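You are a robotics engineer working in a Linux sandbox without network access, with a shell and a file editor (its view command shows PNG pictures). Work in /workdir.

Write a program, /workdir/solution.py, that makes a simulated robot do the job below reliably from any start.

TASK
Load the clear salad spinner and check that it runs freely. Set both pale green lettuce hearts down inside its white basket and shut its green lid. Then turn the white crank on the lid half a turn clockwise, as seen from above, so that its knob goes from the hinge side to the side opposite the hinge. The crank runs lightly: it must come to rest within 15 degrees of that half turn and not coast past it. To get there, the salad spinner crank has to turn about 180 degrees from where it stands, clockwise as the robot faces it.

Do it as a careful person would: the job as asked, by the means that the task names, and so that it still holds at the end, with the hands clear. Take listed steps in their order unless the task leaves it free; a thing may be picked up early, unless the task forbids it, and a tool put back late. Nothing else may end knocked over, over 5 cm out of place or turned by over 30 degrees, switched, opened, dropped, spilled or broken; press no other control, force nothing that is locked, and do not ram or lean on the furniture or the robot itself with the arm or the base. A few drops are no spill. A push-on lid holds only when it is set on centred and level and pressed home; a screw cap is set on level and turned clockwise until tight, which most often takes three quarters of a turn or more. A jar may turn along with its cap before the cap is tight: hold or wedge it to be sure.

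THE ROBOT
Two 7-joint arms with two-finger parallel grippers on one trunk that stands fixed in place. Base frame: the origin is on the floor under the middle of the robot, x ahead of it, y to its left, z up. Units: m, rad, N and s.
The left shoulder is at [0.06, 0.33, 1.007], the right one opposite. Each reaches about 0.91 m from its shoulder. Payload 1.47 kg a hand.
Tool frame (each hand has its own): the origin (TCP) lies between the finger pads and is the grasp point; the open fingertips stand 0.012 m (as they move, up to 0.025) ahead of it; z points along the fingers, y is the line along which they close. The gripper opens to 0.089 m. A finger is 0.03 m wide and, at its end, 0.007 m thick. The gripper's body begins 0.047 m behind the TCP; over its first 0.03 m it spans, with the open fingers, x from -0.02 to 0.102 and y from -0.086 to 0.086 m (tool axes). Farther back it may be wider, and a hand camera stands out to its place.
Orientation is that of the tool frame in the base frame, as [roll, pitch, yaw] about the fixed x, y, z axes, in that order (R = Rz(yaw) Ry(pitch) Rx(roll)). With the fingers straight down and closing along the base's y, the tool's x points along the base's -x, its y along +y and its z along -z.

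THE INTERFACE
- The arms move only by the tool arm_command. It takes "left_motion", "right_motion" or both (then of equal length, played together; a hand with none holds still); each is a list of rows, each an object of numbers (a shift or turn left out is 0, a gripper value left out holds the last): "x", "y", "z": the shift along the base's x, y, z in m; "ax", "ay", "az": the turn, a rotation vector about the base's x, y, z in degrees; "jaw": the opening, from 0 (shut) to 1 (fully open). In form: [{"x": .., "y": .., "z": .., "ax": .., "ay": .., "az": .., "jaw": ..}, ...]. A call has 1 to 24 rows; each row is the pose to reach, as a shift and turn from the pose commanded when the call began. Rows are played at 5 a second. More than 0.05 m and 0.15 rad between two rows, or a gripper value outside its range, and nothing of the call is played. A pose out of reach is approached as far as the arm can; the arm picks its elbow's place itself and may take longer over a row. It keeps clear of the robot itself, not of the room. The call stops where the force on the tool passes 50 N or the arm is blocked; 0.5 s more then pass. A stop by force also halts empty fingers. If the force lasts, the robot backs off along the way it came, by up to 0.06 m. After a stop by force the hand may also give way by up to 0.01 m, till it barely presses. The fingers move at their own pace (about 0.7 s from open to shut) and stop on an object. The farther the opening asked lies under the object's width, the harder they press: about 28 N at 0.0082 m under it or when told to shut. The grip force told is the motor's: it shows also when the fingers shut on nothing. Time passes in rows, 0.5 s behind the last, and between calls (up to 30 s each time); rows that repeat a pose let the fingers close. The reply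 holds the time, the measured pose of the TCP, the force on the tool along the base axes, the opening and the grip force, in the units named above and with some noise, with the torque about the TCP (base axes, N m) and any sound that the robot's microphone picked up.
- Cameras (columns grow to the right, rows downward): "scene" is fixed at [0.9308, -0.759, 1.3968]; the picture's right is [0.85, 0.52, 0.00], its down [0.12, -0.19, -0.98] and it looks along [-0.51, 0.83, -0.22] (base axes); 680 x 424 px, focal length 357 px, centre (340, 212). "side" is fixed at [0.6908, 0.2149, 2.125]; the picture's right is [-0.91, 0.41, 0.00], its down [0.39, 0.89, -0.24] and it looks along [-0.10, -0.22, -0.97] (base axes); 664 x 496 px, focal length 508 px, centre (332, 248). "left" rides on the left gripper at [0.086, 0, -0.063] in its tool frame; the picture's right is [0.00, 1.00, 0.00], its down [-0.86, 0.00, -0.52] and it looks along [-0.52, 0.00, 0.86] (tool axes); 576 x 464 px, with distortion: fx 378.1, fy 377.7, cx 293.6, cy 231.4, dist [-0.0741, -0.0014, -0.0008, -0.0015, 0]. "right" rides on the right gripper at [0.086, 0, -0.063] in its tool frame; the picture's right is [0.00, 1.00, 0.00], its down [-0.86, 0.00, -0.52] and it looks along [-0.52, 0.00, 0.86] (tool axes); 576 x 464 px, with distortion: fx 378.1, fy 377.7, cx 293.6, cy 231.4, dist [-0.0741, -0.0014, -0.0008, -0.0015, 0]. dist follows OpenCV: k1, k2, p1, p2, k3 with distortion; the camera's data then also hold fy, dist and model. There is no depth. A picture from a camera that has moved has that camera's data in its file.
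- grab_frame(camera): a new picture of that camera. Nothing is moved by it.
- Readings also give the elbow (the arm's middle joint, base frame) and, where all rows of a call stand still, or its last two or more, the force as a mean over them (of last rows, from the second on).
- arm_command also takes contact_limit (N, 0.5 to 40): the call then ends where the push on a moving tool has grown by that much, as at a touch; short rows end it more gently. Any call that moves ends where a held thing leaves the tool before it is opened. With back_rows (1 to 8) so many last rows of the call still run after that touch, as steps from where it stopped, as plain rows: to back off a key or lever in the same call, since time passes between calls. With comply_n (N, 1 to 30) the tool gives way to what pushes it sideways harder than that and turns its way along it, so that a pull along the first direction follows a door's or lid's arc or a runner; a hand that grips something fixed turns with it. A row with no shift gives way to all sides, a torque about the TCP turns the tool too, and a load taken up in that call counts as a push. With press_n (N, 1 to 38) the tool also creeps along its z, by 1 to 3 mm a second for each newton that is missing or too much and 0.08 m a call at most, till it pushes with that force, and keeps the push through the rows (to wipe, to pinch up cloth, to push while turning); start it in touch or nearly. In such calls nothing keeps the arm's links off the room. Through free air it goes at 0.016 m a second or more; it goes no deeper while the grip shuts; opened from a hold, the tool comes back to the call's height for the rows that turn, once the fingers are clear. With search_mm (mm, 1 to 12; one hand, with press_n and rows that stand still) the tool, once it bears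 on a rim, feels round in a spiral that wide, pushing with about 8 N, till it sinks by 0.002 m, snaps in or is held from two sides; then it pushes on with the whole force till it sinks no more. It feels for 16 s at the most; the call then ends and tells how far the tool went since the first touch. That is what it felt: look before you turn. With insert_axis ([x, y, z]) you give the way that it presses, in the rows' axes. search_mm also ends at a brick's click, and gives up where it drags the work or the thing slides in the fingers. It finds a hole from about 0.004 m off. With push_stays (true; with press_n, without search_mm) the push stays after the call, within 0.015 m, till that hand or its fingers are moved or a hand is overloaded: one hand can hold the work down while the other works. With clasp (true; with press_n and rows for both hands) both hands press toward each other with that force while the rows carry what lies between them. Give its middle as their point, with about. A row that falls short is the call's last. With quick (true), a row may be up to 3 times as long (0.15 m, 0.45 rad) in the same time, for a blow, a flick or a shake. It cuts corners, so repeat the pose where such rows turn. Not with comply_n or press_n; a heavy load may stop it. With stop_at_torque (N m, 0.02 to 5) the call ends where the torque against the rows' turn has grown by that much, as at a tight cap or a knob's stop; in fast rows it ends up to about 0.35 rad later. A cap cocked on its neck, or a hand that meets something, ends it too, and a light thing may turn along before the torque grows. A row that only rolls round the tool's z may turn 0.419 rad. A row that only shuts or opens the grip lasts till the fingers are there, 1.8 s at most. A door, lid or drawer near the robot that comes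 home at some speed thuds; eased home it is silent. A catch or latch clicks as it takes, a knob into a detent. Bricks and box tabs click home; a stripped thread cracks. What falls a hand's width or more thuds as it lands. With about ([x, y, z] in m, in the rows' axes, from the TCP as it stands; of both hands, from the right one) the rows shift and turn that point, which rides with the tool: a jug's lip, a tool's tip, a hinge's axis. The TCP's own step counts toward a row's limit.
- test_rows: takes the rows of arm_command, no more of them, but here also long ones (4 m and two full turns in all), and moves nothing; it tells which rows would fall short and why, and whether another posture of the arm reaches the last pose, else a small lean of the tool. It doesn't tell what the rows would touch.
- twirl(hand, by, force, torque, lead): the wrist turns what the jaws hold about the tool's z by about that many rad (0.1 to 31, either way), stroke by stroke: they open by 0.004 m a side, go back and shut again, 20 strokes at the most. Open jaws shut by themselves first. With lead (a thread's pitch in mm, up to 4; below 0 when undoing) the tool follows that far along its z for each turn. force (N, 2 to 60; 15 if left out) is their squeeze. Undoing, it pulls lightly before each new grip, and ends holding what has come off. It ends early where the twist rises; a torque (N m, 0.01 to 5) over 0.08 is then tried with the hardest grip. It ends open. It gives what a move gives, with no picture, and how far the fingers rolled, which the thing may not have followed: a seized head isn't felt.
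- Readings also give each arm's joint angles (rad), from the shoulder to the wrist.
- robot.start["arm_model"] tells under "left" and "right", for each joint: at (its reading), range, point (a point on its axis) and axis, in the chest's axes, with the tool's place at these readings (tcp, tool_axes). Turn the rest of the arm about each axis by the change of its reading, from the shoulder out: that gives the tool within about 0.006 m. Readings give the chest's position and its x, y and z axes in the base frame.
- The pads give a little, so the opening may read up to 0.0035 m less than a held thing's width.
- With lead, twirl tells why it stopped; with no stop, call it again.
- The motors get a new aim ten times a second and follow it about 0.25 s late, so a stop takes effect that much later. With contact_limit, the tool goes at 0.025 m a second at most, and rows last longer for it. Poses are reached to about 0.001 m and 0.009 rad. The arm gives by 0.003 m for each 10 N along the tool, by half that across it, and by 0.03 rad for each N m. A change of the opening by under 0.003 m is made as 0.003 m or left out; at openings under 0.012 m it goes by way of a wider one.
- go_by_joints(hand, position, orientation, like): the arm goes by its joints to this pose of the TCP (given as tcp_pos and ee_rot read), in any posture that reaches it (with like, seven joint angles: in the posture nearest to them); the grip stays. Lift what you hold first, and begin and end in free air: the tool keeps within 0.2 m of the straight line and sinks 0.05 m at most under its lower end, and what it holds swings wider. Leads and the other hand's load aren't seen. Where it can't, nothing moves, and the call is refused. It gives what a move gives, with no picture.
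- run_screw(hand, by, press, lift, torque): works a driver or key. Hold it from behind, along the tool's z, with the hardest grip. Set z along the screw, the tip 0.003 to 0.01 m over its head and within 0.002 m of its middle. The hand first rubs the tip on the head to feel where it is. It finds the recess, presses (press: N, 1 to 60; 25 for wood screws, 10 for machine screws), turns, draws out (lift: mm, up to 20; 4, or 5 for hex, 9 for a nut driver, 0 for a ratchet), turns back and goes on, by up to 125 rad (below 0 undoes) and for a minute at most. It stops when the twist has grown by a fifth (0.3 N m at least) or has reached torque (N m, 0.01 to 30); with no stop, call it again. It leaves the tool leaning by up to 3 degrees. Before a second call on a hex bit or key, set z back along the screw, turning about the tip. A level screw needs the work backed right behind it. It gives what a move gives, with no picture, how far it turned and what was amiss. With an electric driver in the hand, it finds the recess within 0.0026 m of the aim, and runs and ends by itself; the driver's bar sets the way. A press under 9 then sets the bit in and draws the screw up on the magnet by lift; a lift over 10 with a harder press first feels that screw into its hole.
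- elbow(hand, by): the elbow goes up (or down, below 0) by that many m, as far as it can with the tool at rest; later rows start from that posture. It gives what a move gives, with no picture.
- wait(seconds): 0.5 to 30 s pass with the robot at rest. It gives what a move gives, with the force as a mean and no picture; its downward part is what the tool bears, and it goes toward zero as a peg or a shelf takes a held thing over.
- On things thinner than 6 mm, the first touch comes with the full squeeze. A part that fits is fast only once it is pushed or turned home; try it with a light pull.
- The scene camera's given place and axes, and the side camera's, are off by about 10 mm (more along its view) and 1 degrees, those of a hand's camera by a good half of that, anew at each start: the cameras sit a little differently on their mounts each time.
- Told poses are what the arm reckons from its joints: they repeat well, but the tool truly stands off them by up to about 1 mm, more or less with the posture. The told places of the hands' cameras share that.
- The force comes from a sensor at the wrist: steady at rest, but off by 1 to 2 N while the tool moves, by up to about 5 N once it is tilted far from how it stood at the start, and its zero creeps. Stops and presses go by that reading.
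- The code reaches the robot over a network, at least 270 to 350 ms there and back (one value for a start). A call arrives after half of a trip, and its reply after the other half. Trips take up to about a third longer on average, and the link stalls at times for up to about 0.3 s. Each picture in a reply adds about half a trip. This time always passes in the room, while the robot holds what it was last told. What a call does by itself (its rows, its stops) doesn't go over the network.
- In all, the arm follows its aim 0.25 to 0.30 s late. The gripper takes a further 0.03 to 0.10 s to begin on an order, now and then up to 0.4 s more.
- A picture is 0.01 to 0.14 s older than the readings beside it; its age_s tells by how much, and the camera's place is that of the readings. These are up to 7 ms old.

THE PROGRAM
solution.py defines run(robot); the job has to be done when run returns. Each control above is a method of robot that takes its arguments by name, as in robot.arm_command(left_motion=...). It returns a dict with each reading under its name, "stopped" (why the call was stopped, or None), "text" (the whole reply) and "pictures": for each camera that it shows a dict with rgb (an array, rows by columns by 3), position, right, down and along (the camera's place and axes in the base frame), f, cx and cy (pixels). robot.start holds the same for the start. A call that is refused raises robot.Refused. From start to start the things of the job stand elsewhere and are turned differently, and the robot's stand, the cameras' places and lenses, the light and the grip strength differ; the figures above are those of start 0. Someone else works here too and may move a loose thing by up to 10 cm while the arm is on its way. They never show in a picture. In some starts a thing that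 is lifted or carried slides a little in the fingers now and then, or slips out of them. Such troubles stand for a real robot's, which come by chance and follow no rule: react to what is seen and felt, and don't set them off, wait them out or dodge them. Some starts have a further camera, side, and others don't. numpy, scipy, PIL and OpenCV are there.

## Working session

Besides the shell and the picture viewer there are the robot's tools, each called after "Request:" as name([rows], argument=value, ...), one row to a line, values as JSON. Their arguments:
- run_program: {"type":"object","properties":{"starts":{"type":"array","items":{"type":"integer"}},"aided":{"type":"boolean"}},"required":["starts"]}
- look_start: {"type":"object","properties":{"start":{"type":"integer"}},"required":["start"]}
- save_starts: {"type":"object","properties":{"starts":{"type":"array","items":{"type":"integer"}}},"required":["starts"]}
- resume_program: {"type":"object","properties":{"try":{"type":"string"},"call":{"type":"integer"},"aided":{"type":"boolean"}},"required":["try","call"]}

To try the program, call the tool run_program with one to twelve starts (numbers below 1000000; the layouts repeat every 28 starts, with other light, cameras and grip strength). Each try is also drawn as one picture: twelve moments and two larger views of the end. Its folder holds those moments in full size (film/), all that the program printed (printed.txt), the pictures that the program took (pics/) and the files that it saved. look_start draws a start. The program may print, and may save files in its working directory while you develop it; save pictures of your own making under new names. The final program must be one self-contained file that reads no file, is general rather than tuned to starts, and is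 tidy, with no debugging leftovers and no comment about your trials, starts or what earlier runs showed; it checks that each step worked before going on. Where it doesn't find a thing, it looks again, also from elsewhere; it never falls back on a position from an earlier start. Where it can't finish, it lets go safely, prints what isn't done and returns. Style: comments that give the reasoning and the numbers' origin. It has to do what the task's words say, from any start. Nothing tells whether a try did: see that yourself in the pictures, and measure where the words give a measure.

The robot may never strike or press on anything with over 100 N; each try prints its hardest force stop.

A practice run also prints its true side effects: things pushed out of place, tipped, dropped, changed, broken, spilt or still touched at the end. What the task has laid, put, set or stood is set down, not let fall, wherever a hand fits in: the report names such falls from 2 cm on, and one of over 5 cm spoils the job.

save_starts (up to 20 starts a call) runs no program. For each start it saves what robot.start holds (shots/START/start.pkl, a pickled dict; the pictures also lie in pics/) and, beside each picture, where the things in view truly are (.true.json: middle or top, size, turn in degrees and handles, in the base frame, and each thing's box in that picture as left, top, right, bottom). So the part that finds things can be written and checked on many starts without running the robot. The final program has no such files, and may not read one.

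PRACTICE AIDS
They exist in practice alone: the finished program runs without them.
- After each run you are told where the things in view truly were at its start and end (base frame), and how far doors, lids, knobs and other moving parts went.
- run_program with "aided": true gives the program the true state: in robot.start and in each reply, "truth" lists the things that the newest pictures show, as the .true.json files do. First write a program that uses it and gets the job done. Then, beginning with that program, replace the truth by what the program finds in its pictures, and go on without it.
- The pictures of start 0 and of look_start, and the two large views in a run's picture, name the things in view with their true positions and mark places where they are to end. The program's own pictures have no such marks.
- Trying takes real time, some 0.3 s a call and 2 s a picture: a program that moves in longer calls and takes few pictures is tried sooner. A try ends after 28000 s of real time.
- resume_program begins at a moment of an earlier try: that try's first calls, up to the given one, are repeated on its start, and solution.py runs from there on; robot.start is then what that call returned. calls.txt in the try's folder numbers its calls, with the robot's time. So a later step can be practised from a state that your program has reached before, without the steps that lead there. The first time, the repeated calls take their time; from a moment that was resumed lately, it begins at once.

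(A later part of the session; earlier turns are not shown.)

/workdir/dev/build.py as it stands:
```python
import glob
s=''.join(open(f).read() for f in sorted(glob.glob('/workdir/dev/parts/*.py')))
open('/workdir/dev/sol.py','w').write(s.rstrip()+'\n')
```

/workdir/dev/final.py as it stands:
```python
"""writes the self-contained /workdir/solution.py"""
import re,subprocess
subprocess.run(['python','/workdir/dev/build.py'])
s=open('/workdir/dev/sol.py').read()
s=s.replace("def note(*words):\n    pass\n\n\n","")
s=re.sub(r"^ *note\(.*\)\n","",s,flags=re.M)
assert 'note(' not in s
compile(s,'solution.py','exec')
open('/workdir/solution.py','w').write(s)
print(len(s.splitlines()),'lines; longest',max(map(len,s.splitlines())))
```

Request:
run_program(starts=[131,132,133,134,135,136])

```text
start 131: the program ran to its end; ended at 334 s after 179 calls; force stops 0; side effects: none; picture: runs/027_start131/film.png
truly, at the start (base frame, m): lettuce heart middle [0.614, 0.384, 0.932], turned 61.0 degrees; salad spinner basket inside top [0.65, 0.05, 0.926], turned -90.0 degrees; lettuce heart middle [0.628, -0.389, 0.93], turned 162.0 degrees; salad spinner lid middle [0.782, 0.05, 1.172], turned to 90.0 degrees (shut 0.0, open 100.0); salad spinner crank middle [0.808, 0.05, 1.137], turned to -90.0 degrees (shut 0.0, open 360.0)
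truly, at the end (base frame, m): lettuce heart middle [0.652, 0.011, 0.948], turned 84.0 degrees; salad spinner basket inside top [0.65, 0.049, 0.926], turned -59.0 degrees; lettuce heart middle [0.625, 0.062, 0.946], turned -157.0 degrees; salad spinner lid middle [0.646, 0.049, 1.044], turned to -0.0 degrees (shut 0.0, open 100.0); salad spinner crank middle [0.619, 0.048, 1.07], turned to 88.6 degrees (shut 0.0, open 360.0)
truly, parts that move: salad spinner lid turns from 0 (shut) to 100 (open) degrees: 90 at the start, -0 to 90 on the way, -0 at the end; salad spinner crank turns from 0 (shut) to 360 (open) degrees: -90 at the start, -90 to 88.6 on the way, 88.6 at the end; salad spinner basket turns from 0 (shut) to 360 (open) degrees: -0 at the start, -0 to 688.1 on the way, 688.1 at the end; peninsula top drawer slides from 0 (shut) to 408 (open) mm: 0 at the start, 0 to 0 on the way, 0 at the end; dumpling press lever turns from 0 (shut) to 105 (open) degrees: 105 at the start, 105 to 105 on the way, 105 at the end; peninsula third drawer slides from 0 (shut) to 408 (open) mm: 0 at the start, 0 to 0 on the way, 0 at the end; coffee mill crank turns from 0 (shut) to 360 (open) degrees: 0 at the start, 0 to 0 on the way, 0 at the end; coffee mill drawer slides from 0 (shut) to 75 (open) mm: 0 at the start, 0 to 0 on the way, 0 at the end
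Trying again: what the left hand held slipped out of its fingers
Done: both hearts are in the basket, the lid is shut and the crank has made half a turn.

start 132: the program ran to its end; ended at 299 s after 153 calls; force stops 0; side effects: none; picture: runs/027_start132/film.png
truly, at the start (base frame, m): lettuce heart middle [0.701, -0.172, 0.932], turned 154.0 degrees; salad spinner basket inside top [0.46, -0.46, 0.926], turned -135.0 degrees; lettuce heart middle [0.178, -0.6, 0.93], turned -100.0 degrees; salad spinner lid middle [0.553, -0.553, 1.172], turned to 90.0 degrees (shut 0.0, open 100.0); salad spinner crank middle [0.572, -0.572, 1.137], turned to -90.0 degrees (shut 0.0, open 360.0); salad spinner basket middle [0.46, -0.46, 0.958], turned to -0.0 degrees (shut 0.0, open 360.0); salad spinner middle [0.464, -0.464, 0.975], turned -135.0 degrees
truly, at the end (base frame, m): lettuce heart middle [0.457, -0.427, 0.948], turned 155.0 degrees; salad spinner basket inside top [0.459, -0.46, 0.926], turned -102.0 degrees; lettuce heart middle [0.449, -0.5, 0.946], turned -98.0 degrees; salad spinner lid middle [0.457, -0.457, 1.044], turned to -0.0 degrees (shut 0.0, open 100.0); salad spinner crank middle [0.437, -0.437, 1.07], turned to 90.2 degrees (shut 0.0, open 360.0); salad spinner basket middle [0.459, -0.46, 0.958], turned to 686.9 degrees (shut 0.0, open 360.0); salad spinner middle [0.464, -0.464, 0.975], turned -135.0 degrees
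truly, parts that move: salad spinner lid turns from 0 (shut) to 100 (open) degrees: 90 at the start, -0 to 90 on the way, -0 at the end; salad spinner crank turns from 0 (shut) to 360 (open) degrees: -90 at the start, -90 to 90.2 on the way, 90.2 at the end; salad spinner basket turns from 0 (shut) to 360 (open) degrees: -0 at the start, -0 to 686.9 on the way, 686.9 at the end; coffee mill crank turns from 0 (shut) to 360 (open) degrees: 0 at the start, 0 to 0 on the way, 0 at the end; dumpling press lever turns from 0 (shut) to 105 (open) degrees: 105 at the start, 105 to 105 on the way, 105 at the end; peninsula top drawer slides from 0 (shut) to 408 (open) mm: 0 at the start, 0 to 0 on the way, 0 at the end; peninsula third drawer slides from 0 (shut) to 408 (open) mm: 0 at the start, 0 to 0 on the way, 0 at the end; coffee mill drawer slides from 0 (shut) to 75 (open) mm: 0 at the start, 0 to 0 on the way, 0 at the end
Done: both hearts are in the basket, the lid is shut and the crank has made half a turn.

start 133: the program ran to its end; ended at 287 s after 140 calls; force stops 0; side effects: none; picture: runs/027_start133/film.png
truly, at the start (base frame, m): lettuce heart middle [0.685, 0.299, 0.932], turned 157.0 degrees; salad spinner basket inside top [0.65, 0.0, 0.926], turned -90.0 degrees; lettuce heart middle [0.61, -0.478, 0.93], turned -25.0 degrees; salad spinner lid middle [0.782, 0.0, 1.172], turned to 90.0 degrees (shut 0.0, open 100.0); salad spinner crank middle [0.808, 0.0, 1.137], turned to -90.0 degrees (shut 0.0, open 360.0)
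truly, at the end (base frame, m): lettuce heart middle [0.663, -0.032, 0.948], turned 132.0 degrees; salad spinner basket inside top [0.651, 0.0, 0.926], turned -57.0 degrees; lettuce heart middle [0.634, 0.027, 0.946], turned -10.0 degrees; salad spinner lid middle [0.647, 0.0, 1.044], turned to -0.0 degrees (shut 0.0, open 100.0); salad spinner crank middle [0.619, 0.0, 1.07], turned to 89.9 degrees (shut 0.0, open 360.0)
truly, parts that move: salad spinner lid turns from 0 (shut) to 100 (open) degrees: 90 at the start, -0 to 90 on the way, -0 at the end; salad spinner crank turns from 0 (shut) to 360 (open) degrees: -90 at the start, -90 to 89.9 on the way, 89.9 at the end; salad spinner basket turns from 0 (shut) to 360 (open) degrees: -0 at the start, -0 to 686.7 on the way, 686.7 at the end; coffee mill crank turns from 0 (shut) to 360 (open) degrees: 0 at the start, 0 to 0 on the way, 0 at the end; coffee mill drawer slides from 0 (shut) to 75 (open) mm: 0 at the start, 0 to 0 on the way, 0 at the end; peninsula top drawer slides from 0 (shut) to 408 (open) mm: 0 at the start, 0 to 0 on the way, 0 at the end; peninsula third drawer slides from 0 (shut) to 408 (open) mm: 0 at the start, 0 to 0 on the way, 0 at the end; dumpling press lever turns from 0 (shut) to 105 (open) degrees: 105 at the start, 105 to 105 on the way, 105 at the end
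Done: both hearts are in the basket, the lid is shut and the crank has made half a turn.

start 134: the program ran to its end; ended at 361 s after 190 calls; force stops 0; side effects: none; picture: runs/027_start134/film.png
truly, at the start (base frame, m): lettuce heart middle [0.674, 0.338, 0.932], turned -13.0 degrees; salad spinner basket inside top [0.65, 0.0, 0.926], turned -90.0 degrees; lettuce heart middle [0.552, -0.484, 0.93], turned -88.0 degrees; salad spinner lid middle [0.782, 0.0, 1.172], turned to 90.0 degrees (shut 0.0, open 100.0); salad spinner crank middle [0.808, 0.0, 1.137], turned to -90.0 degrees (shut 0.0, open 360.0)
truly, at the end (base frame, m): lettuce heart middle [0.629, -0.039, 0.948], turned 52.0 degrees; salad spinner basket inside top [0.65, 0.0, 0.926], turned -50.0 degrees; lettuce heart middle [0.629, 0.026, 0.946], turned -3.0 degrees; salad spinner lid middle [0.646, 0.0, 1.044], turned to -0.0 degrees (shut 0.0, open 100.0); salad spinner crank middle [0.618, -0.001, 1.07], turned to 87.8 degrees (shut 0.0, open 360.0)
truly, parts that move: salad spinner lid turns from 0 (shut) to 100 (open) degrees: 90 at the start, -0 to 90 on the way, -0 at the end; salad spinner crank turns from 0 (shut) to 360 (open) degrees: -90 at the start, -90 to 87.8 on the way, 87.8 at the end; salad spinner basket turns from 0 (shut) to 360 (open) degrees: -0 at the start, -0.3 to 680.3 on the way, 680.3 at the end; coffee mill crank turns from 0 (shut) to 360 (open) degrees: 0 at the start, 0 to 0 on the way, 0 at the end; coffee mill drawer slides from 0 (shut) to 75 (open) mm: 0 at the start, 0 to 0 on the way, 0 at the end; peninsula top drawer slides from 0 (shut) to 408 (open) mm: 0 at the start, 0 to 0 on the way, 0 at the end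; peninsula third drawer slides from 0 (shut) to 408 (open) mm: 0 at the start, 0 to 0 on the way, 0 at the end; dumpling press lever turns from 0 (shut) to 105 (open) degrees: 105 at the start, 105 to 105 on the way, 105 at the end
Trying again: what the left hand held slipped out of its fingers
Done: both hearts are in the basket, the lid is shut and the crank has made half a turn.

start 135: the program ran to its end; ended at 251 s after 128 calls; force stops 0; side effects: none; picture: runs/027_start135/film.png
truly, at the start (base frame, m): lettuce heart middle [0.626, 0.318, 0.932], turned 123.0 degrees; salad spinner basket inside top [0.65, -0.05, 0.926], turned -90.0 degrees; lettuce heart middle [0.698, -0.397, 0.93], turned 66.0 degrees; salad spinner lid middle [0.782, -0.05, 1.172], turned to 90.0 degrees (shut 0.0, open 100.0); salad spinner crank middle [0.808, -0.05, 1.137], turned to -90.0 degrees (shut 0.0, open 360.0)
truly, at the end (base frame, m): lettuce heart middle [0.648, -0.014, 0.948], turned 142.0 degrees; salad spinner basket inside top [0.649, -0.05, 0.926], turned -58.0 degrees; lettuce heart middle [0.634, -0.08, 0.946], turned 105.0 degrees; salad spinner lid middle [0.645, -0.05, 1.044], turned to -0.0 degrees (shut 0.0, open 100.0); salad spinner crank middle [0.618, -0.05, 1.07], turned to 90.6 degrees (shut 0.0, open 360.0)
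truly, parts that move: salad spinner lid turns from 0 (shut) to 100 (open) degrees: 90 at the start, -0 to 90 on the way, -0 at the end; salad spinner crank turns from 0 (shut) to 360 (open) degrees: -90 at the start, -90 to 90.6 on the way, 90.6 at the end; salad spinner basket turns from 0 (shut) to 360 (open) degrees: -0 at the start, -0.7 to 688.4 on the way, 688.4 at the end; dumpling press lever turns from 0 (shut) to 105 (open) degrees: 105 at the start, 105 to 105 on the way, 105 at the end; peninsula top drawer slides from 0 (shut) to 408 (open) mm: 0 at the start, 0 to 0 on the way, 0 at the end; peninsula third drawer slides from 0 (shut) to 408 (open) mm: 0 at the start, 0 to 0 on the way, 0 at the end; coffee mill crank turns from 0 (shut) to 360 (open) degrees: 0 at the start, 0 to 0 on the way, 0 at the end; coffee mill drawer slides from 0 (shut) to 75 (open) mm: 0 at the start, 0 to 0 on the way, 0 at the end
Done: both hearts are in the basket, the lid is shut and the crank has made half a turn.

start 136: the program ran to its end; ended at 270 s after 133 calls; force stops 0; side effects: none; picture: runs/027_start136/film.png
truly, at the start (base frame, m): lettuce heart middle [0.656, 0.285, 0.932], turned -24.0 degrees; salad spinner basket inside top [0.65, 0.0, 0.926], turned -90.0 degrees; lettuce heart middle [0.678, -0.397, 0.93], turned 142.0 degrees; salad spinner lid middle [0.782, 0.0, 1.172], turned to 90.0 degrees (shut 0.0, open 100.0); salad spinner crank middle [0.808, 0.0, 1.137], turned to -90.0 degrees (shut 0.0, open 360.0)
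truly, at the end (base frame, m): lettuce heart middle [0.64, -0.023, 0.948], turned 35.0 degrees; salad spinner basket inside top [0.65, -0.001, 0.926], turned -54.0 degrees; lettuce heart middle [0.634, 0.038, 0.946], turned 164.0 degrees; salad spinner lid middle [0.646, -0.001, 1.044], turned to -0.0 degrees (shut 0.0, open 100.0); salad spinner crank middle [0.619, -0.001, 1.07], turned to 88.8 degrees (shut 0.0, open 360.0)
truly, parts that move: salad spinner lid turns from 0 (shut) to 100 (open) degrees: 90 at the start, -0 to 90 on the way, -0 at the end; salad spinner crank turns from 0 (shut) to 360 (open) degrees: -90 at the start, -90 to 88.8 on the way, 88.8 at the end; salad spinner basket turns from 0 (shut) to 360 (open) degrees: -0 at the start, -0.4 to 683.4 on the way, 683.4 at the end; peninsula top drawer slides from 0 (shut) to 408 (open) mm: 0 at the start, 0 to 0 on the way, 0 at the end; dumpling press lever turns from 0 (shut) to 105 (open) degrees: 105 at the start, 105 to 105 on the way, 105 at the end; peninsula third drawer slides from 0 (shut) to 408 (open) mm: 0 at the start, 0 to 0 on the way, 0 at the end; coffee mill drawer slides from 0 (shut) to 75 (open) mm: 0 at the start, 0 to 0 on the way, 0 at the end; coffee mill crank turns from 0 (shut) to 360 (open) degrees: 0 at the start, 0 to 0 on the way, 0 at the end
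Done: both hearts are in the basket, the lid is shut and the crank has made half a turn.
```

```bash
cd /workdir; cp solution.py dev/good_v1.py; grep -B12 -A3 "held thing" runs/026_start14/log.txt | sed 's/  */ /g' | cut -c1-200; for s in 131 134; do ls runs/027_start$s/pics | grep png | tr '\n' ' '; echo; awk '{printf "%s:%s:%s ", $1,$2,substr($4,1,1)}' runs/027_start$s/calls.txt | cut -c250-1700; echo; done
```

```text
58 test every row is in reach
59 arm L 15 t 117.9 p [0.6636, 0.2558, 1.0108] F [0.4, -0.3, 0.2] w 0.0627 0.0 e 1.24 q [0.4, 0.5, -0.5, 1.3, 0.4, 1.4, -1.6]
60 look left # 15
 # still 1.0 1.0
61 arm L 8 {'contact_limit': 2.5} t 122.3 p [0.6643, 0.2429, 0.9382] F [0.1, -0.3, 0.4] w 0.0627 0.1 e 1.24 q [0.4, 0.5, -0.4, 1.5, 0.4, 1.2, -1.7]
62 look left # 16
 # still 1.0 1.0
63 arm L 1 t 124.5 p [0.6645, 0.2432, 0.9386] F [0.2, -0.3, 0.3] w 0.06 0.2 e 1.24 q [0.4, 0.5, -0.4, 1.5, 0.4, 1.2, -1.7]
64 arm L 1 t 125.5 p [0.6645, 0.2432, 0.9386] F [0.3, -0.3, 0.5] w 0.0567 0.0 e 1.24 q [0.4, 0.5, -0.4, 1.5, 0.4, 1.2, -1.7]
65 arm L 1 t 126.7 p [0.6645, 0.2432, 0.9386] F [0.3, -0.3, 0.4] w 0.054 0.0 e 1.24 q [0.4, 0.5, -0.4, 1.5, 0.4, 1.2, -1.7]
66 arm L 1 t 127.8 p [0.6644, 0.2432, 0.9386] F [0.0, -0.4, 0.4] w 0.0507 0.2 e 1.24 q [0.4, 0.5, -0.4, 1.5, 0.4, 1.2, -1.7]
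67 arm L 1 t 128.8 p [0.6644, 0.2431, 0.9386] F [0.0, -0.2, 0.9] w 0.0477 13.6 e 1.24 q [0.4, 0.5, -0.4, 1.5, 0.4, 1.2, -1.7]
68 arm L 4 t 129.8 p [0.665, 0.2454, 0.9537] F [-0.5, 0.2, 0.3] w 0.0489 1.3 e 1.24 q [0.4, 0.5, -0.4, 1.4, 0.4, 1.2, -1.7] stopped in row 1 (left hand): the held thing left the tool; the commanded po
69 arm L 4 t 131.5 p [0.6636, 0.2563, 1.0118] F [0.1, -0.4, -0.8] w 0.0489 1.7 e 1.24 q [0.4, 0.5, -0.4, 1.3, 0.4, 1.4, -1.6]
70 test every row is in reach
71 arm L 1 t 133.1 p [0.6642, 0.255, 1.0112] F [0.0, -0.4, -0.7] w 0.0489 0.9 e 1.24 q [0.4, 0.5, -0.4, 1.3, 0.4, 1.4, -1.6]
000_left.png 000_right.png 000_scene.png 000_side.png 008_left.png 011_left.png 013_left.png 017_right.png 020_right.png 022_right.png 027_left.png 031_left.png 037_left.png 040_left.png 056_right.png 062_left.png 068_right.png 074_right.png 077_right.png 097_right.png 103_left.png 106_left.png 110_left.png 113_left.png 119_right.png 122_right.png 126_right.png 132_left.png 137_left.png 140_left.png 157_left.png 160_left.png 164_left.png 174_left.png 177_left.png 187_left.png 196_left.png 211_left.png 
27:57.8:t 28:60.7:a 29:61.0:g 30:65.0:a 31:65.4:g 32:66.6:a 33:68.2:a 34:69.9:a 35:70.9:a 36:72.0:a 37:72.9:a 38:74.2:a 39:75.8:a 40:76.3:t 41:79.5:a 42:80.0:t 43:83.6:a 44:83.9:g 45:84.9:t 46:88.6:a 47:89.0:t 48:92.5:a 49:92.9:g 50:93.8:t 51:97.1:a 52:97.5:t 53:101.2:a 54:101.6:g 55:103.0:t 56:104.3:t 57:104.8:t 58:106.8:a 59:107.1:g 60:112.1:a 61:112.5:g 62:113.7:a 63:115.3:a 64:116.9:a 65:118.5:a 66:119.6:a 67:120.7:a 68:121.7:a 69:123.4:a 70:123.9:t 71:128.3:a 72:135.2:a 73:136.4:a 74:139.4:a 75:139.9:t 76:142.5:a 77:142.9:g 78:143.9:t 79:147.3:a 80:147.8:t 81:150.7:a 82:151.1:g 83:152.2:t 84:156.8:a 85:157.2:g 86:158.1:t 87:161.6:a 88:161.9:g 89:162.8:t 90:165.7:a 91:166.0:g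 92:167.0:t 93:170.1:a 94:170.5:t 95:173.5:a 96:173.9:g 97:174.8:t 98:178.3:a 99:178.6:g 100:179.6:t 101:182.5:a 102:182.9:g 103:183.8:t 104:186.9:a 105:189.0:t 106:191.8:a 107:192.3:g 108:194.1:t 109:195.1:t 110:195.6:t 111:198.5:a 112:198.8:g 113:202.9:a 114:203.2:g 115:205.0:a 116:206.6:a 117:208.2:a 118:209.8:a 119:211.3:a 120:212.6:a 121:214.2:a 122:214.7:t 123:218.4:a 124:225.4:a 125:226.6:a 126:229.7:a 127:230.1:t 128:233.6:a 129:233.9:g 130:234.9:t 131:237.8:a 132:238.1:g 133:239.5:t 134:241.8:a 135:242.1:g 136:243.7:a 137:246.6:a 138:247.9:a 139:250.8:a 140:252.1:a 141:254.0:a 142:254.4:t 143:256.5:a 144:256.8:g 145:258.2:t 146:261.9:a 147:262.2:g 148:267.3:a 149:268.6:a 150:272.9:a 151:274.8:a 152:276.1:a 153:277.7:a 154:278.2:t 155:281.7:a 15

000_left.png 000_right.png 000_scene.png 000_side.png 008_left.png 011_left.png 013_left.png 017_right.png 020_right.png 022_right.png 027_right.png 031_right.png 038_right.png 040_right.png 060_right.png 066_left.png 070_left.png 076_left.png 078_left.png 099_left.png 102_left.png 106_left.png 109_left.png 113_left.png 118_right.png 122_right.png 125_right.png 131_left.png 137_left.png 139_left.png 157_left.png 163_right.png 166_right.png 176_right.png 180_right.png 192_left.png 204_right.png 224_right.png 
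27:57.6:t 28:61.3:a 29:61.6:g 30:65.7:a 31:66.0:g 32:67.2:a 33:68.2:a 34:69.8:a 35:71.4:a 36:73.0:a 37:74.8:a 38:76.4:a 39:76.9:t 40:81.3:a 41:88.3:a 42:89.5:a 43:92.5:a 44:93.0:t 45:96.4:a 46:96.7:g 47:97.7:t 48:101.1:a 49:101.6:t 50:104.2:a 51:104.5:g 52:105.5:t 53:108.6:a 54:108.9:g 55:110.6:t 56:111.9:t 57:112.3:t 58:115.4:a 59:115.7:g 60:119.7:a 61:120.0:g 62:122.5:a 63:124.1:a 64:125.7:a 65:127.3:a 66:128.3:a 67:129.3:a 68:131.2:a 69:131.5:t 70:132.6:a 71:136.4:a 72:137.7:a 73:139.5:a 74:139.9:t 75:143.2:a 76:143.6:t 77:146.2:a 78:146.6:g 79:147.7:t 80:150.7:a 81:151.0:g 82:152.0:t 83:156.2:a 84:156.5:g 85:157.5:t 86:161.0:a 87:161.3:g 88:162.1:t 89:165.0:a 90:165.4:g 91:166.4:t 92:169.4:a 93:169.8:t 94:172.8:a 95:173.1:g 96:174.1:t 97:177.5:a 98:177.8:g 99:178.8:t 100:181.8:a 101:182.1:g 102:183.2:t 103:186.2:a 104:188.4:t 105:192.0:a 106:192.3:g 107:194.0:t 108:195.2:t 109:195.7:t 110:197.9:a 111:198.3:g 112:202.2:a 113:202.6:g 114:205.1:a 115:206.7:a 116:208.3:a 117:209.3:a 118:210.9:a 119:212.0:a 120:213.2:a 121:214.9:a 122:215.3:t 123:218.7:a 124:225.7:a 125:226.9:a 126:230.0:a 127:230.4:t 128:232.9:a 129:233.2:g 130:234.2:t 131:237.7:a 132:238.1:t 133:240.8:a 134:241.1:g 135:242.3:t 136:244.4:a 137:244.7:g 138:246.4:a 139:249.3:a 140:251.3:a 141:254.1:a 142:255.3:a 143:257.2:a 144:257.6:t 145:259.8:a 146:260.1:g 147:261.5:t 148:265.1:a 149:265.4:g 150:270.7:a 151:272.1:a 152:276.6:a 153:278.4:a 154:279.9:a 155:281.9
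```

```bash
cd /workdir; grep -A8 "^71 arm" runs/026_start14/log.txt | sed 's/  */ /g' | cut -c1-170; python - <<'E'
import re,glob
# last squeeze reading against the readings while carrying
for f in sorted(glob.glob('/workdir/runs/01[56]_*/log.txt')+glob.glob('/workdir/runs/02[456]_*/log.txt')):
    L=[l for l in open(f) if ' arm ' in l[:9]]
    P=[re.search(r'arm (.) (\d+) .* w ([\d.]+) ([\d.]+)',l).groups() for l in L]
    out=[]
    for i in range(2,len(P)-2):
        if P[i][1]=='1' and P[i-1][1]=='1' and P[i+1][1]!='1' and float(P[i][3])>2.9 and float(P[i][2])<0.053:
            out.append(f"{P[i][0]} {P[i-1][3]}>{P[i][3]}>{P[i+1][3]},{P[i+2][3]} w{P[i][2]}>{P[i+1][2]}")
    print(f[14:-8],' | '.join(out[:3]))
E
```

```text
71 arm L 1 t 133.1 p [0.6642, 0.255, 1.0112] F [0.0, -0.4, -0.7] w 0.0489 0.9 e 1.24 q [0.4, 0.5, -0.4, 1.3, 0.4, 1.4, -1.6]
72 arm L 8 {'contact_limit': 2} t 137.3 p [0.6635, 0.2433, 0.938] F [0.1, -0.6, 0.2] w 0.0489 1.0 e 1.24 q [0.4, 0.5, -0.4, 1.5, 0.4, 1.2, -1.7] stopped in row 8 (left ha
73 arm L 1 t 138.6 p [0.6637, 0.2434, 0.9385] F [0.0, -0.5, 0.0] w 0.0585 0.0 e 1.24 q [0.4, 0.5, -0.4, 1.5, 0.4, 1.2, -1.7]
74 arm L 5 t 140.5 p [0.6641, 0.2557, 1.0115] F [-0.1, -0.5, -0.4] w 0.0585 0.1 e 1.24 q [0.3, 0.5, -0.4, 1.3, 0.4, 1.4, -1.6]
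75 test every row is in reach
76 arm L 18 t 145.4 p [0.3294, 0.3305, 1.3607] F [0.3, -0.6, -1.2] w 0.0585 0.1 e 1.23 q [0.2, -0.9, -0.0, 1.9, -0.1, 1.4, 0.1]
77 test every row is in reach
78 arm L 9 t 148.6 p [0.5466, 0.0695, 1.2767] F [-0.2, -0.7, -1.5] w 0.0888 0.1 e 1.27 q [-0.6, -0.6, 0.9, 2.4, -0.1, -0.4, 0.5]
79 look left # 17
015_start1 L 1.7>5.7>5.4,5.9 w0.0496>0.0496 | R 0.0>5.5>5.6,4.4 w0.0435>0.0435
016_start0 L 0.3>3.6>3.8,3.6 w0.05>0.05 | R 2.2>7.7>7.8,7.9 w0.0436>0.0436 | R 0.8>4.0>3.8,3.4 w0.044>0.044
016_start2 R 1.9>5.5>5.1,5.0 w0.0432>0.0432 | L 2.4>5.3>5.8,5.1 w0.0491>0.0491
016_start3 L 1.1>5.4>5.5,5.4 w0.0441>0.0441 | L 0.0>7.2>7.2,7.2 w0.0491>0.0491
016_start4 R 0.6>5.3>5.3,5.6 w0.0437>0.0437 | L 1.8>5.5>5.8,5.9 w0.0485>0.0485
024_start0 L 0.3>3.8>3.4,0.1 w0.05>0.05 | R 2.7>10.0>9.9,10.2 w0.0432>0.0432
024_start5 L 1.1>4.4>4.6,0.0 w0.0496>0.0496 | L 0.1>6.4>6.3,6.3 w0.0445>0.0445 | R 0.3>6.7>6.3,0.0 w0.0435>0.0435
024_start6 L 0.0>9.0>9.5,0.1 w0.0479>0.0479 | R 0.8>4.9>4.9,5.8 w0.0436>0.0436
025_start0 L 3.5>6.6>6.5,6.5 w0.0496>0.0496 | R 0.3>7.1>7.4,7.9 w0.0436>0.0436
025_start11 R 0.7>7.6>7.3,7.2 w0.0436>0.0436 | L 0.1>4.4>4.1,4.4 w0.0508>0.0508
025_start12 L 2.3>6.6>5.9,6.2 w0.0485>0.0485 | R 1.6>10.8>6.2,5.6 w0.0437>0.0439
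025_start7 R 3.9>5.8>5.9,5.6 w0.0448>0.0448 | L 0.1>5.3>5.5,5.0 w0.049>0.049
025_start8 R 0.2>3.6>3.6,3.5 w0.0435>0.0435 | L 1.1>6.0>5.5,5.4 w0.0485>0.0485
025_start9 L 0.7>6.8>6.0,5.9 w0.0483>0.0483 | R 1.2>5.0>5.1,5.8 w0.0435>0.0435
026_start14 R 1.0>4.7>5.1,4.5 w0.0441>0.0441 | L 0.2>13.6>1.3,1.7 w0.0477>0.0489 | L 0.2>10.5>10.5,10.1 w0.048>0.048
026_start15 L 0.9>5.0>4.1,4.1 w0.0488>0.0488 | R 0.2>3.8>3.4,4.0 w0.0439>0.0439
026_start17 R 0.8>5.6>5.4,4.2 w0.0441>0.0441 | L 3.3>6.0>6.6,6.4 w0.0489>0.0489
```

```bash
cd /workdir; ls dev dev/parts; wc -l dev/parts/*; cat dev/parts/50_arm.py
```

```text
dev:
__pycache__
build.py
cam.py
data.py
devsolution.py
dropsolution.py
ed.py
final.py
good_v1.py
lg.sh
montage.py
o1.py
o2.py
parts
parts_v1
runmont.py
sol.py
t_cal.py
t_col.py
t_dims.py
t_glass.py
t_per.py
t_plan.py
wrap.py
xlib.py

dev/parts:
00_head.py
10_camera.py
20_spinner.py
30_hearts.py
50_arm.py
60_plan.py
70_job.py
   44 dev/parts/00_head.py
  174 dev/parts/10_camera.py
  204 dev/parts/20_spinner.py
  156 dev/parts/30_hearts.py
  179 dev/parts/50_arm.py
  243 dev/parts/60_plan.py
  500 dev/parts/70_job.py
 1500 total
# ---------------------------------------------------------------- the arms

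class Trouble(Exception):
    """A step did not go as planned; the text says how."""


class Slip(Trouble):
    """A held heart left the fingers, which is no reason to give up."""


def heading_of(vector):
    return float(np.degrees(np.arctan2(vector[1], vector[0])))


def toward(heading):
    return np.array([np.cos(np.radians(heading)), np.sin(np.radians(heading)), 0.0])


def wrap(degrees):
    return (degrees + 180) % 360 - 180


def make_pose(place, heading, pitch=0.0, side=0.0):
    """A pose is (x, y, z, lean x, lean y, heading), so that poses can be blended linearly.

    The heading (degrees, not wrapped) is the side on which the camera sits when the fingers point
    down.  The lean (degrees) then swings the fingers: by pitch toward the heading, by side to its left.
    """
    lean = pitch * toward(heading) + side * toward(heading + 90)
    return np.r_[place, lean[:2], heading]


def axes_of(poses):
    """Tool axes (columns) of one pose or of an array of poses."""
    poses = np.asarray(poses, float)
    rows = poses.reshape(-1, 6)
    zero = np.zeros(len(rows))
    turn = (Rotation.from_rotvec(np.c_[rows[:, 4], -rows[:, 3], zero], degrees=True)
            * Rotation.from_rotvec(np.c_[zero, zero, rows[:, 5]], degrees=True))
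    return (turn.as_matrix() * [1, -1, -1]).reshape(poses.shape[:-1] + (3, 3))


def shifted(pose, by):
    return pose + np.r_[by, 0, 0, 0]


def backed(pose, by):
    """The pose drawn back along the fingers."""
    return shifted(pose, -by * axes_of(pose)[:, 2])


def in_steps(poses, step=0.04, turn=7.5):
    """Poses along a chain, without its first, no farther apart than a row may be (0.05 m, 8.6 degrees)."""
    steps = []
    for a, b in zip(poses, poses[1:]):
        count = max(np.linalg.norm((b - a)[:3]) / step, (np.linalg.norm((b - a)[3:5]) + abs((b - a)[5])) / turn, 1)
        steps += list(np.linspace(a, b, int(np.ceil(count)) + 1)[1:])
    return np.array(steps)


def spread(items, most):
    """No more than so many of the items, evenly picked."""
    return [items[i] for i in np.linspace(len(items) - 1, 0, np.clip(most, 0, len(items))).round().astype(int)]


class Arm:
    """One arm: its last readings, its reach, and moves that report how they ended."""

    def __init__(self, robot, room, hand):
        self.robot, self.room, self.hand = robot, room, hand
        self.side = 1 if hand == 'left' else -1
        self.shoulder = np.array(robot.start['chest position']) + [0.06, 0.33 * self.side, 0]
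        self.home = make_pose(self.shoulder + [0.27, 0, 0.353], 0, 45)
        self.reply = robot.start
        self.heard = ''
        self.pose = self.measured(self.heading_by_joints())

    def reading(self, name):
        return self.reply[f'{self.hand}_{name}']

    def outward(self, place):
        """Heading from the shoulder to a place."""
        return heading_of(np.asarray(place)[:3] - self.shoulder)

    def heading_by_joints(self):
        """The last joint reads zero with the camera on the far side, which tells the heading's winding."""
        return self.outward(self.reading('tcp_pos')) + self.side * np.degrees(self.reading('joint angles')[6])

    def measured(self, near):
        axes = Rotation.from_euler('xyz', self.reading('ee_rot')).as_matrix()
        fingers = axes[:, 2]
        lean = np.degrees(np.arccos(np.clip(-fingers[2], -1, 1))) * toward(heading_of(fingers))
        upright = Rotation.from_rotvec([-lean[1], lean[0], 0], degrees=True).apply(axes[:, 0])
        return np.r_[self.reading('tcp_pos'), lean[:2], near + wrap(heading_of(upright) - near)]

    def spare(self, poses):
        """Reach to spare (m) at these poses; -1 where the last joint would come near its end (175 degrees).

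        From the arm's model: the wrist lies 0.247 m behind the TCP and 0.076 m off the tool's axis,
        and can be 0.649 m from the shoulder at most.
        """
        poses = np.atleast_2d(poses)
        fingers = axes_of(poses)[:, :, 2]
        span = poses[:, :3] - 0.247 * fingers - self.shoulder
        along = (span * fingers).sum(1)
        across = np.linalg.norm(span - along[:, None] * fingers, axis=1) - 0.076
        wound = np.abs(poses[:, 5] - np.degrees(np.arctan2(span[:, 1], span[:, 0])))
        return np.where(wound < 150, 0.649 - np.hypot(along, across), -1.0)

    def rows(self, poses, opening=None):
        """Rows of arm_command for these poses, as seen from the present one."""
        turns = Rotation.from_matrix(axes_of(poses) @ axes_of(self.pose).T).as_rotvec(degrees=True)
        # Past half a turn, a rotation vector has to keep its way round.
        for before, turn in zip(turns, turns[1:]):
            if np.linalg.norm(turn - before) > 180:
                turn -= 360 * turn / np.linalg.norm(turn)
        rows = [dict(zip(('x', 'y', 'z', 'ax', 'ay', 'az'), map(float, np.r_[pose[:3] - self.pose[:3], turn])))
                for pose, turn in zip(poses, turns)]
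        if opening is not None:
            rows[0]['jaw'] = float(np.clip(opening / FULL_OPENING, 0, 1))
        return rows

    def command(self, rows, near, **options):
        self.reply = self.robot.arm_command(**{f'{self.hand}_motion': rows}, **options)
        self.heard += ' '.join(line for line in self.reply['text'].splitlines() if line.startswith('heard'))
        self.pose = self.measured(near)

    def can_follow(self, poses):
        """Ask the robot whether the arm reaches all along this chain from where it is."""
        chain = [self.pose] + list(poses)
        steps = in_steps(chain)
        # A test takes 24 rows: the chain's own poses first, then as many as fit of those between.
        between = [i for i, step in enumerate(steps) if not any(np.allclose(step, pose) for pose in chain)]
        picks = sorted(spread(np.setdiff1d(range(len(steps)), between), 24) + spread(between, 24 - len(poses)))
        reply = self.robot.test_rows(**{f'{self.hand}_motion': self.rows(steps[picks[-24:]])})
        return f'{self.hand} hand would fall short' not in reply

    def follow(self, poses, opening=None, step=0.04, turn=7.5, **options):
        """Move through the poses; returns why the robot stopped, or None if it didn't."""
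        steps = in_steps([self.pose] + list(poses), step, turn)
        for chunk in np.array_split(steps, -(-len(steps) // 24)):
            self.command(self.rows(chunk, opening), chunk[len(chunk) // 2, 5], **options)
            opening = None
            if 'held thing left the tool' in (self.reply['stopped'] or ''):
                raise Slip(f'what the {self.hand} hand held slipped out of its fingers')
            if self.reply['stopped']:
                return self.reply['stopped']
            miss = np.abs(self.pose - chunk[-1])
            if miss[:3].max() > 0.012 or miss[3:].max() > 5:
                raise Trouble(f'the {self.hand} arm fell short of a pose')
        return None

    def go(self, poses, opening=None, **options):
        """Move through the poses where nothing should be in the way."""
        stopped = self.follow(poses, opening, **options)
        if stopped:
            raise Trouble(f'the {self.hand} arm {stopped}')

    def unwind(self):
        """Go home by the joints, into the plain posture there: elbow up, wrist bent forward."""
        angles = Rotation.from_matrix(axes_of(self.home)).as_euler('xyz')
        self.reply = self.robot.go_by_joints(hand=self.hand, position=self.home[:3].tolist(),
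                                             orientation=angles.tolist(), like=[0, -0.915, 0, 1.9, 0, 1.375, 0])
        self.pose = self.measured(self.heading_by_joints())

    def jaw(self, opening):
        """Set the opening (m); returns the grip force."""
        self.command([{'jaw': float(np.clip(opening / FULL_OPENING, 0, 1))}], self.pose[5])
        return self.reading('gripper_force')

    def look(self, learn=True):
        """A new picture of this hand's camera; with learn, it also refines the cameras' mounts."""
        picture = self.robot.grab_frame(camera=self.hand)['pictures'][self.hand]
        view = View(self.room, self.hand, picture, self.reading('width'))
        if learn:
            self.room.add(view)
        return view
```

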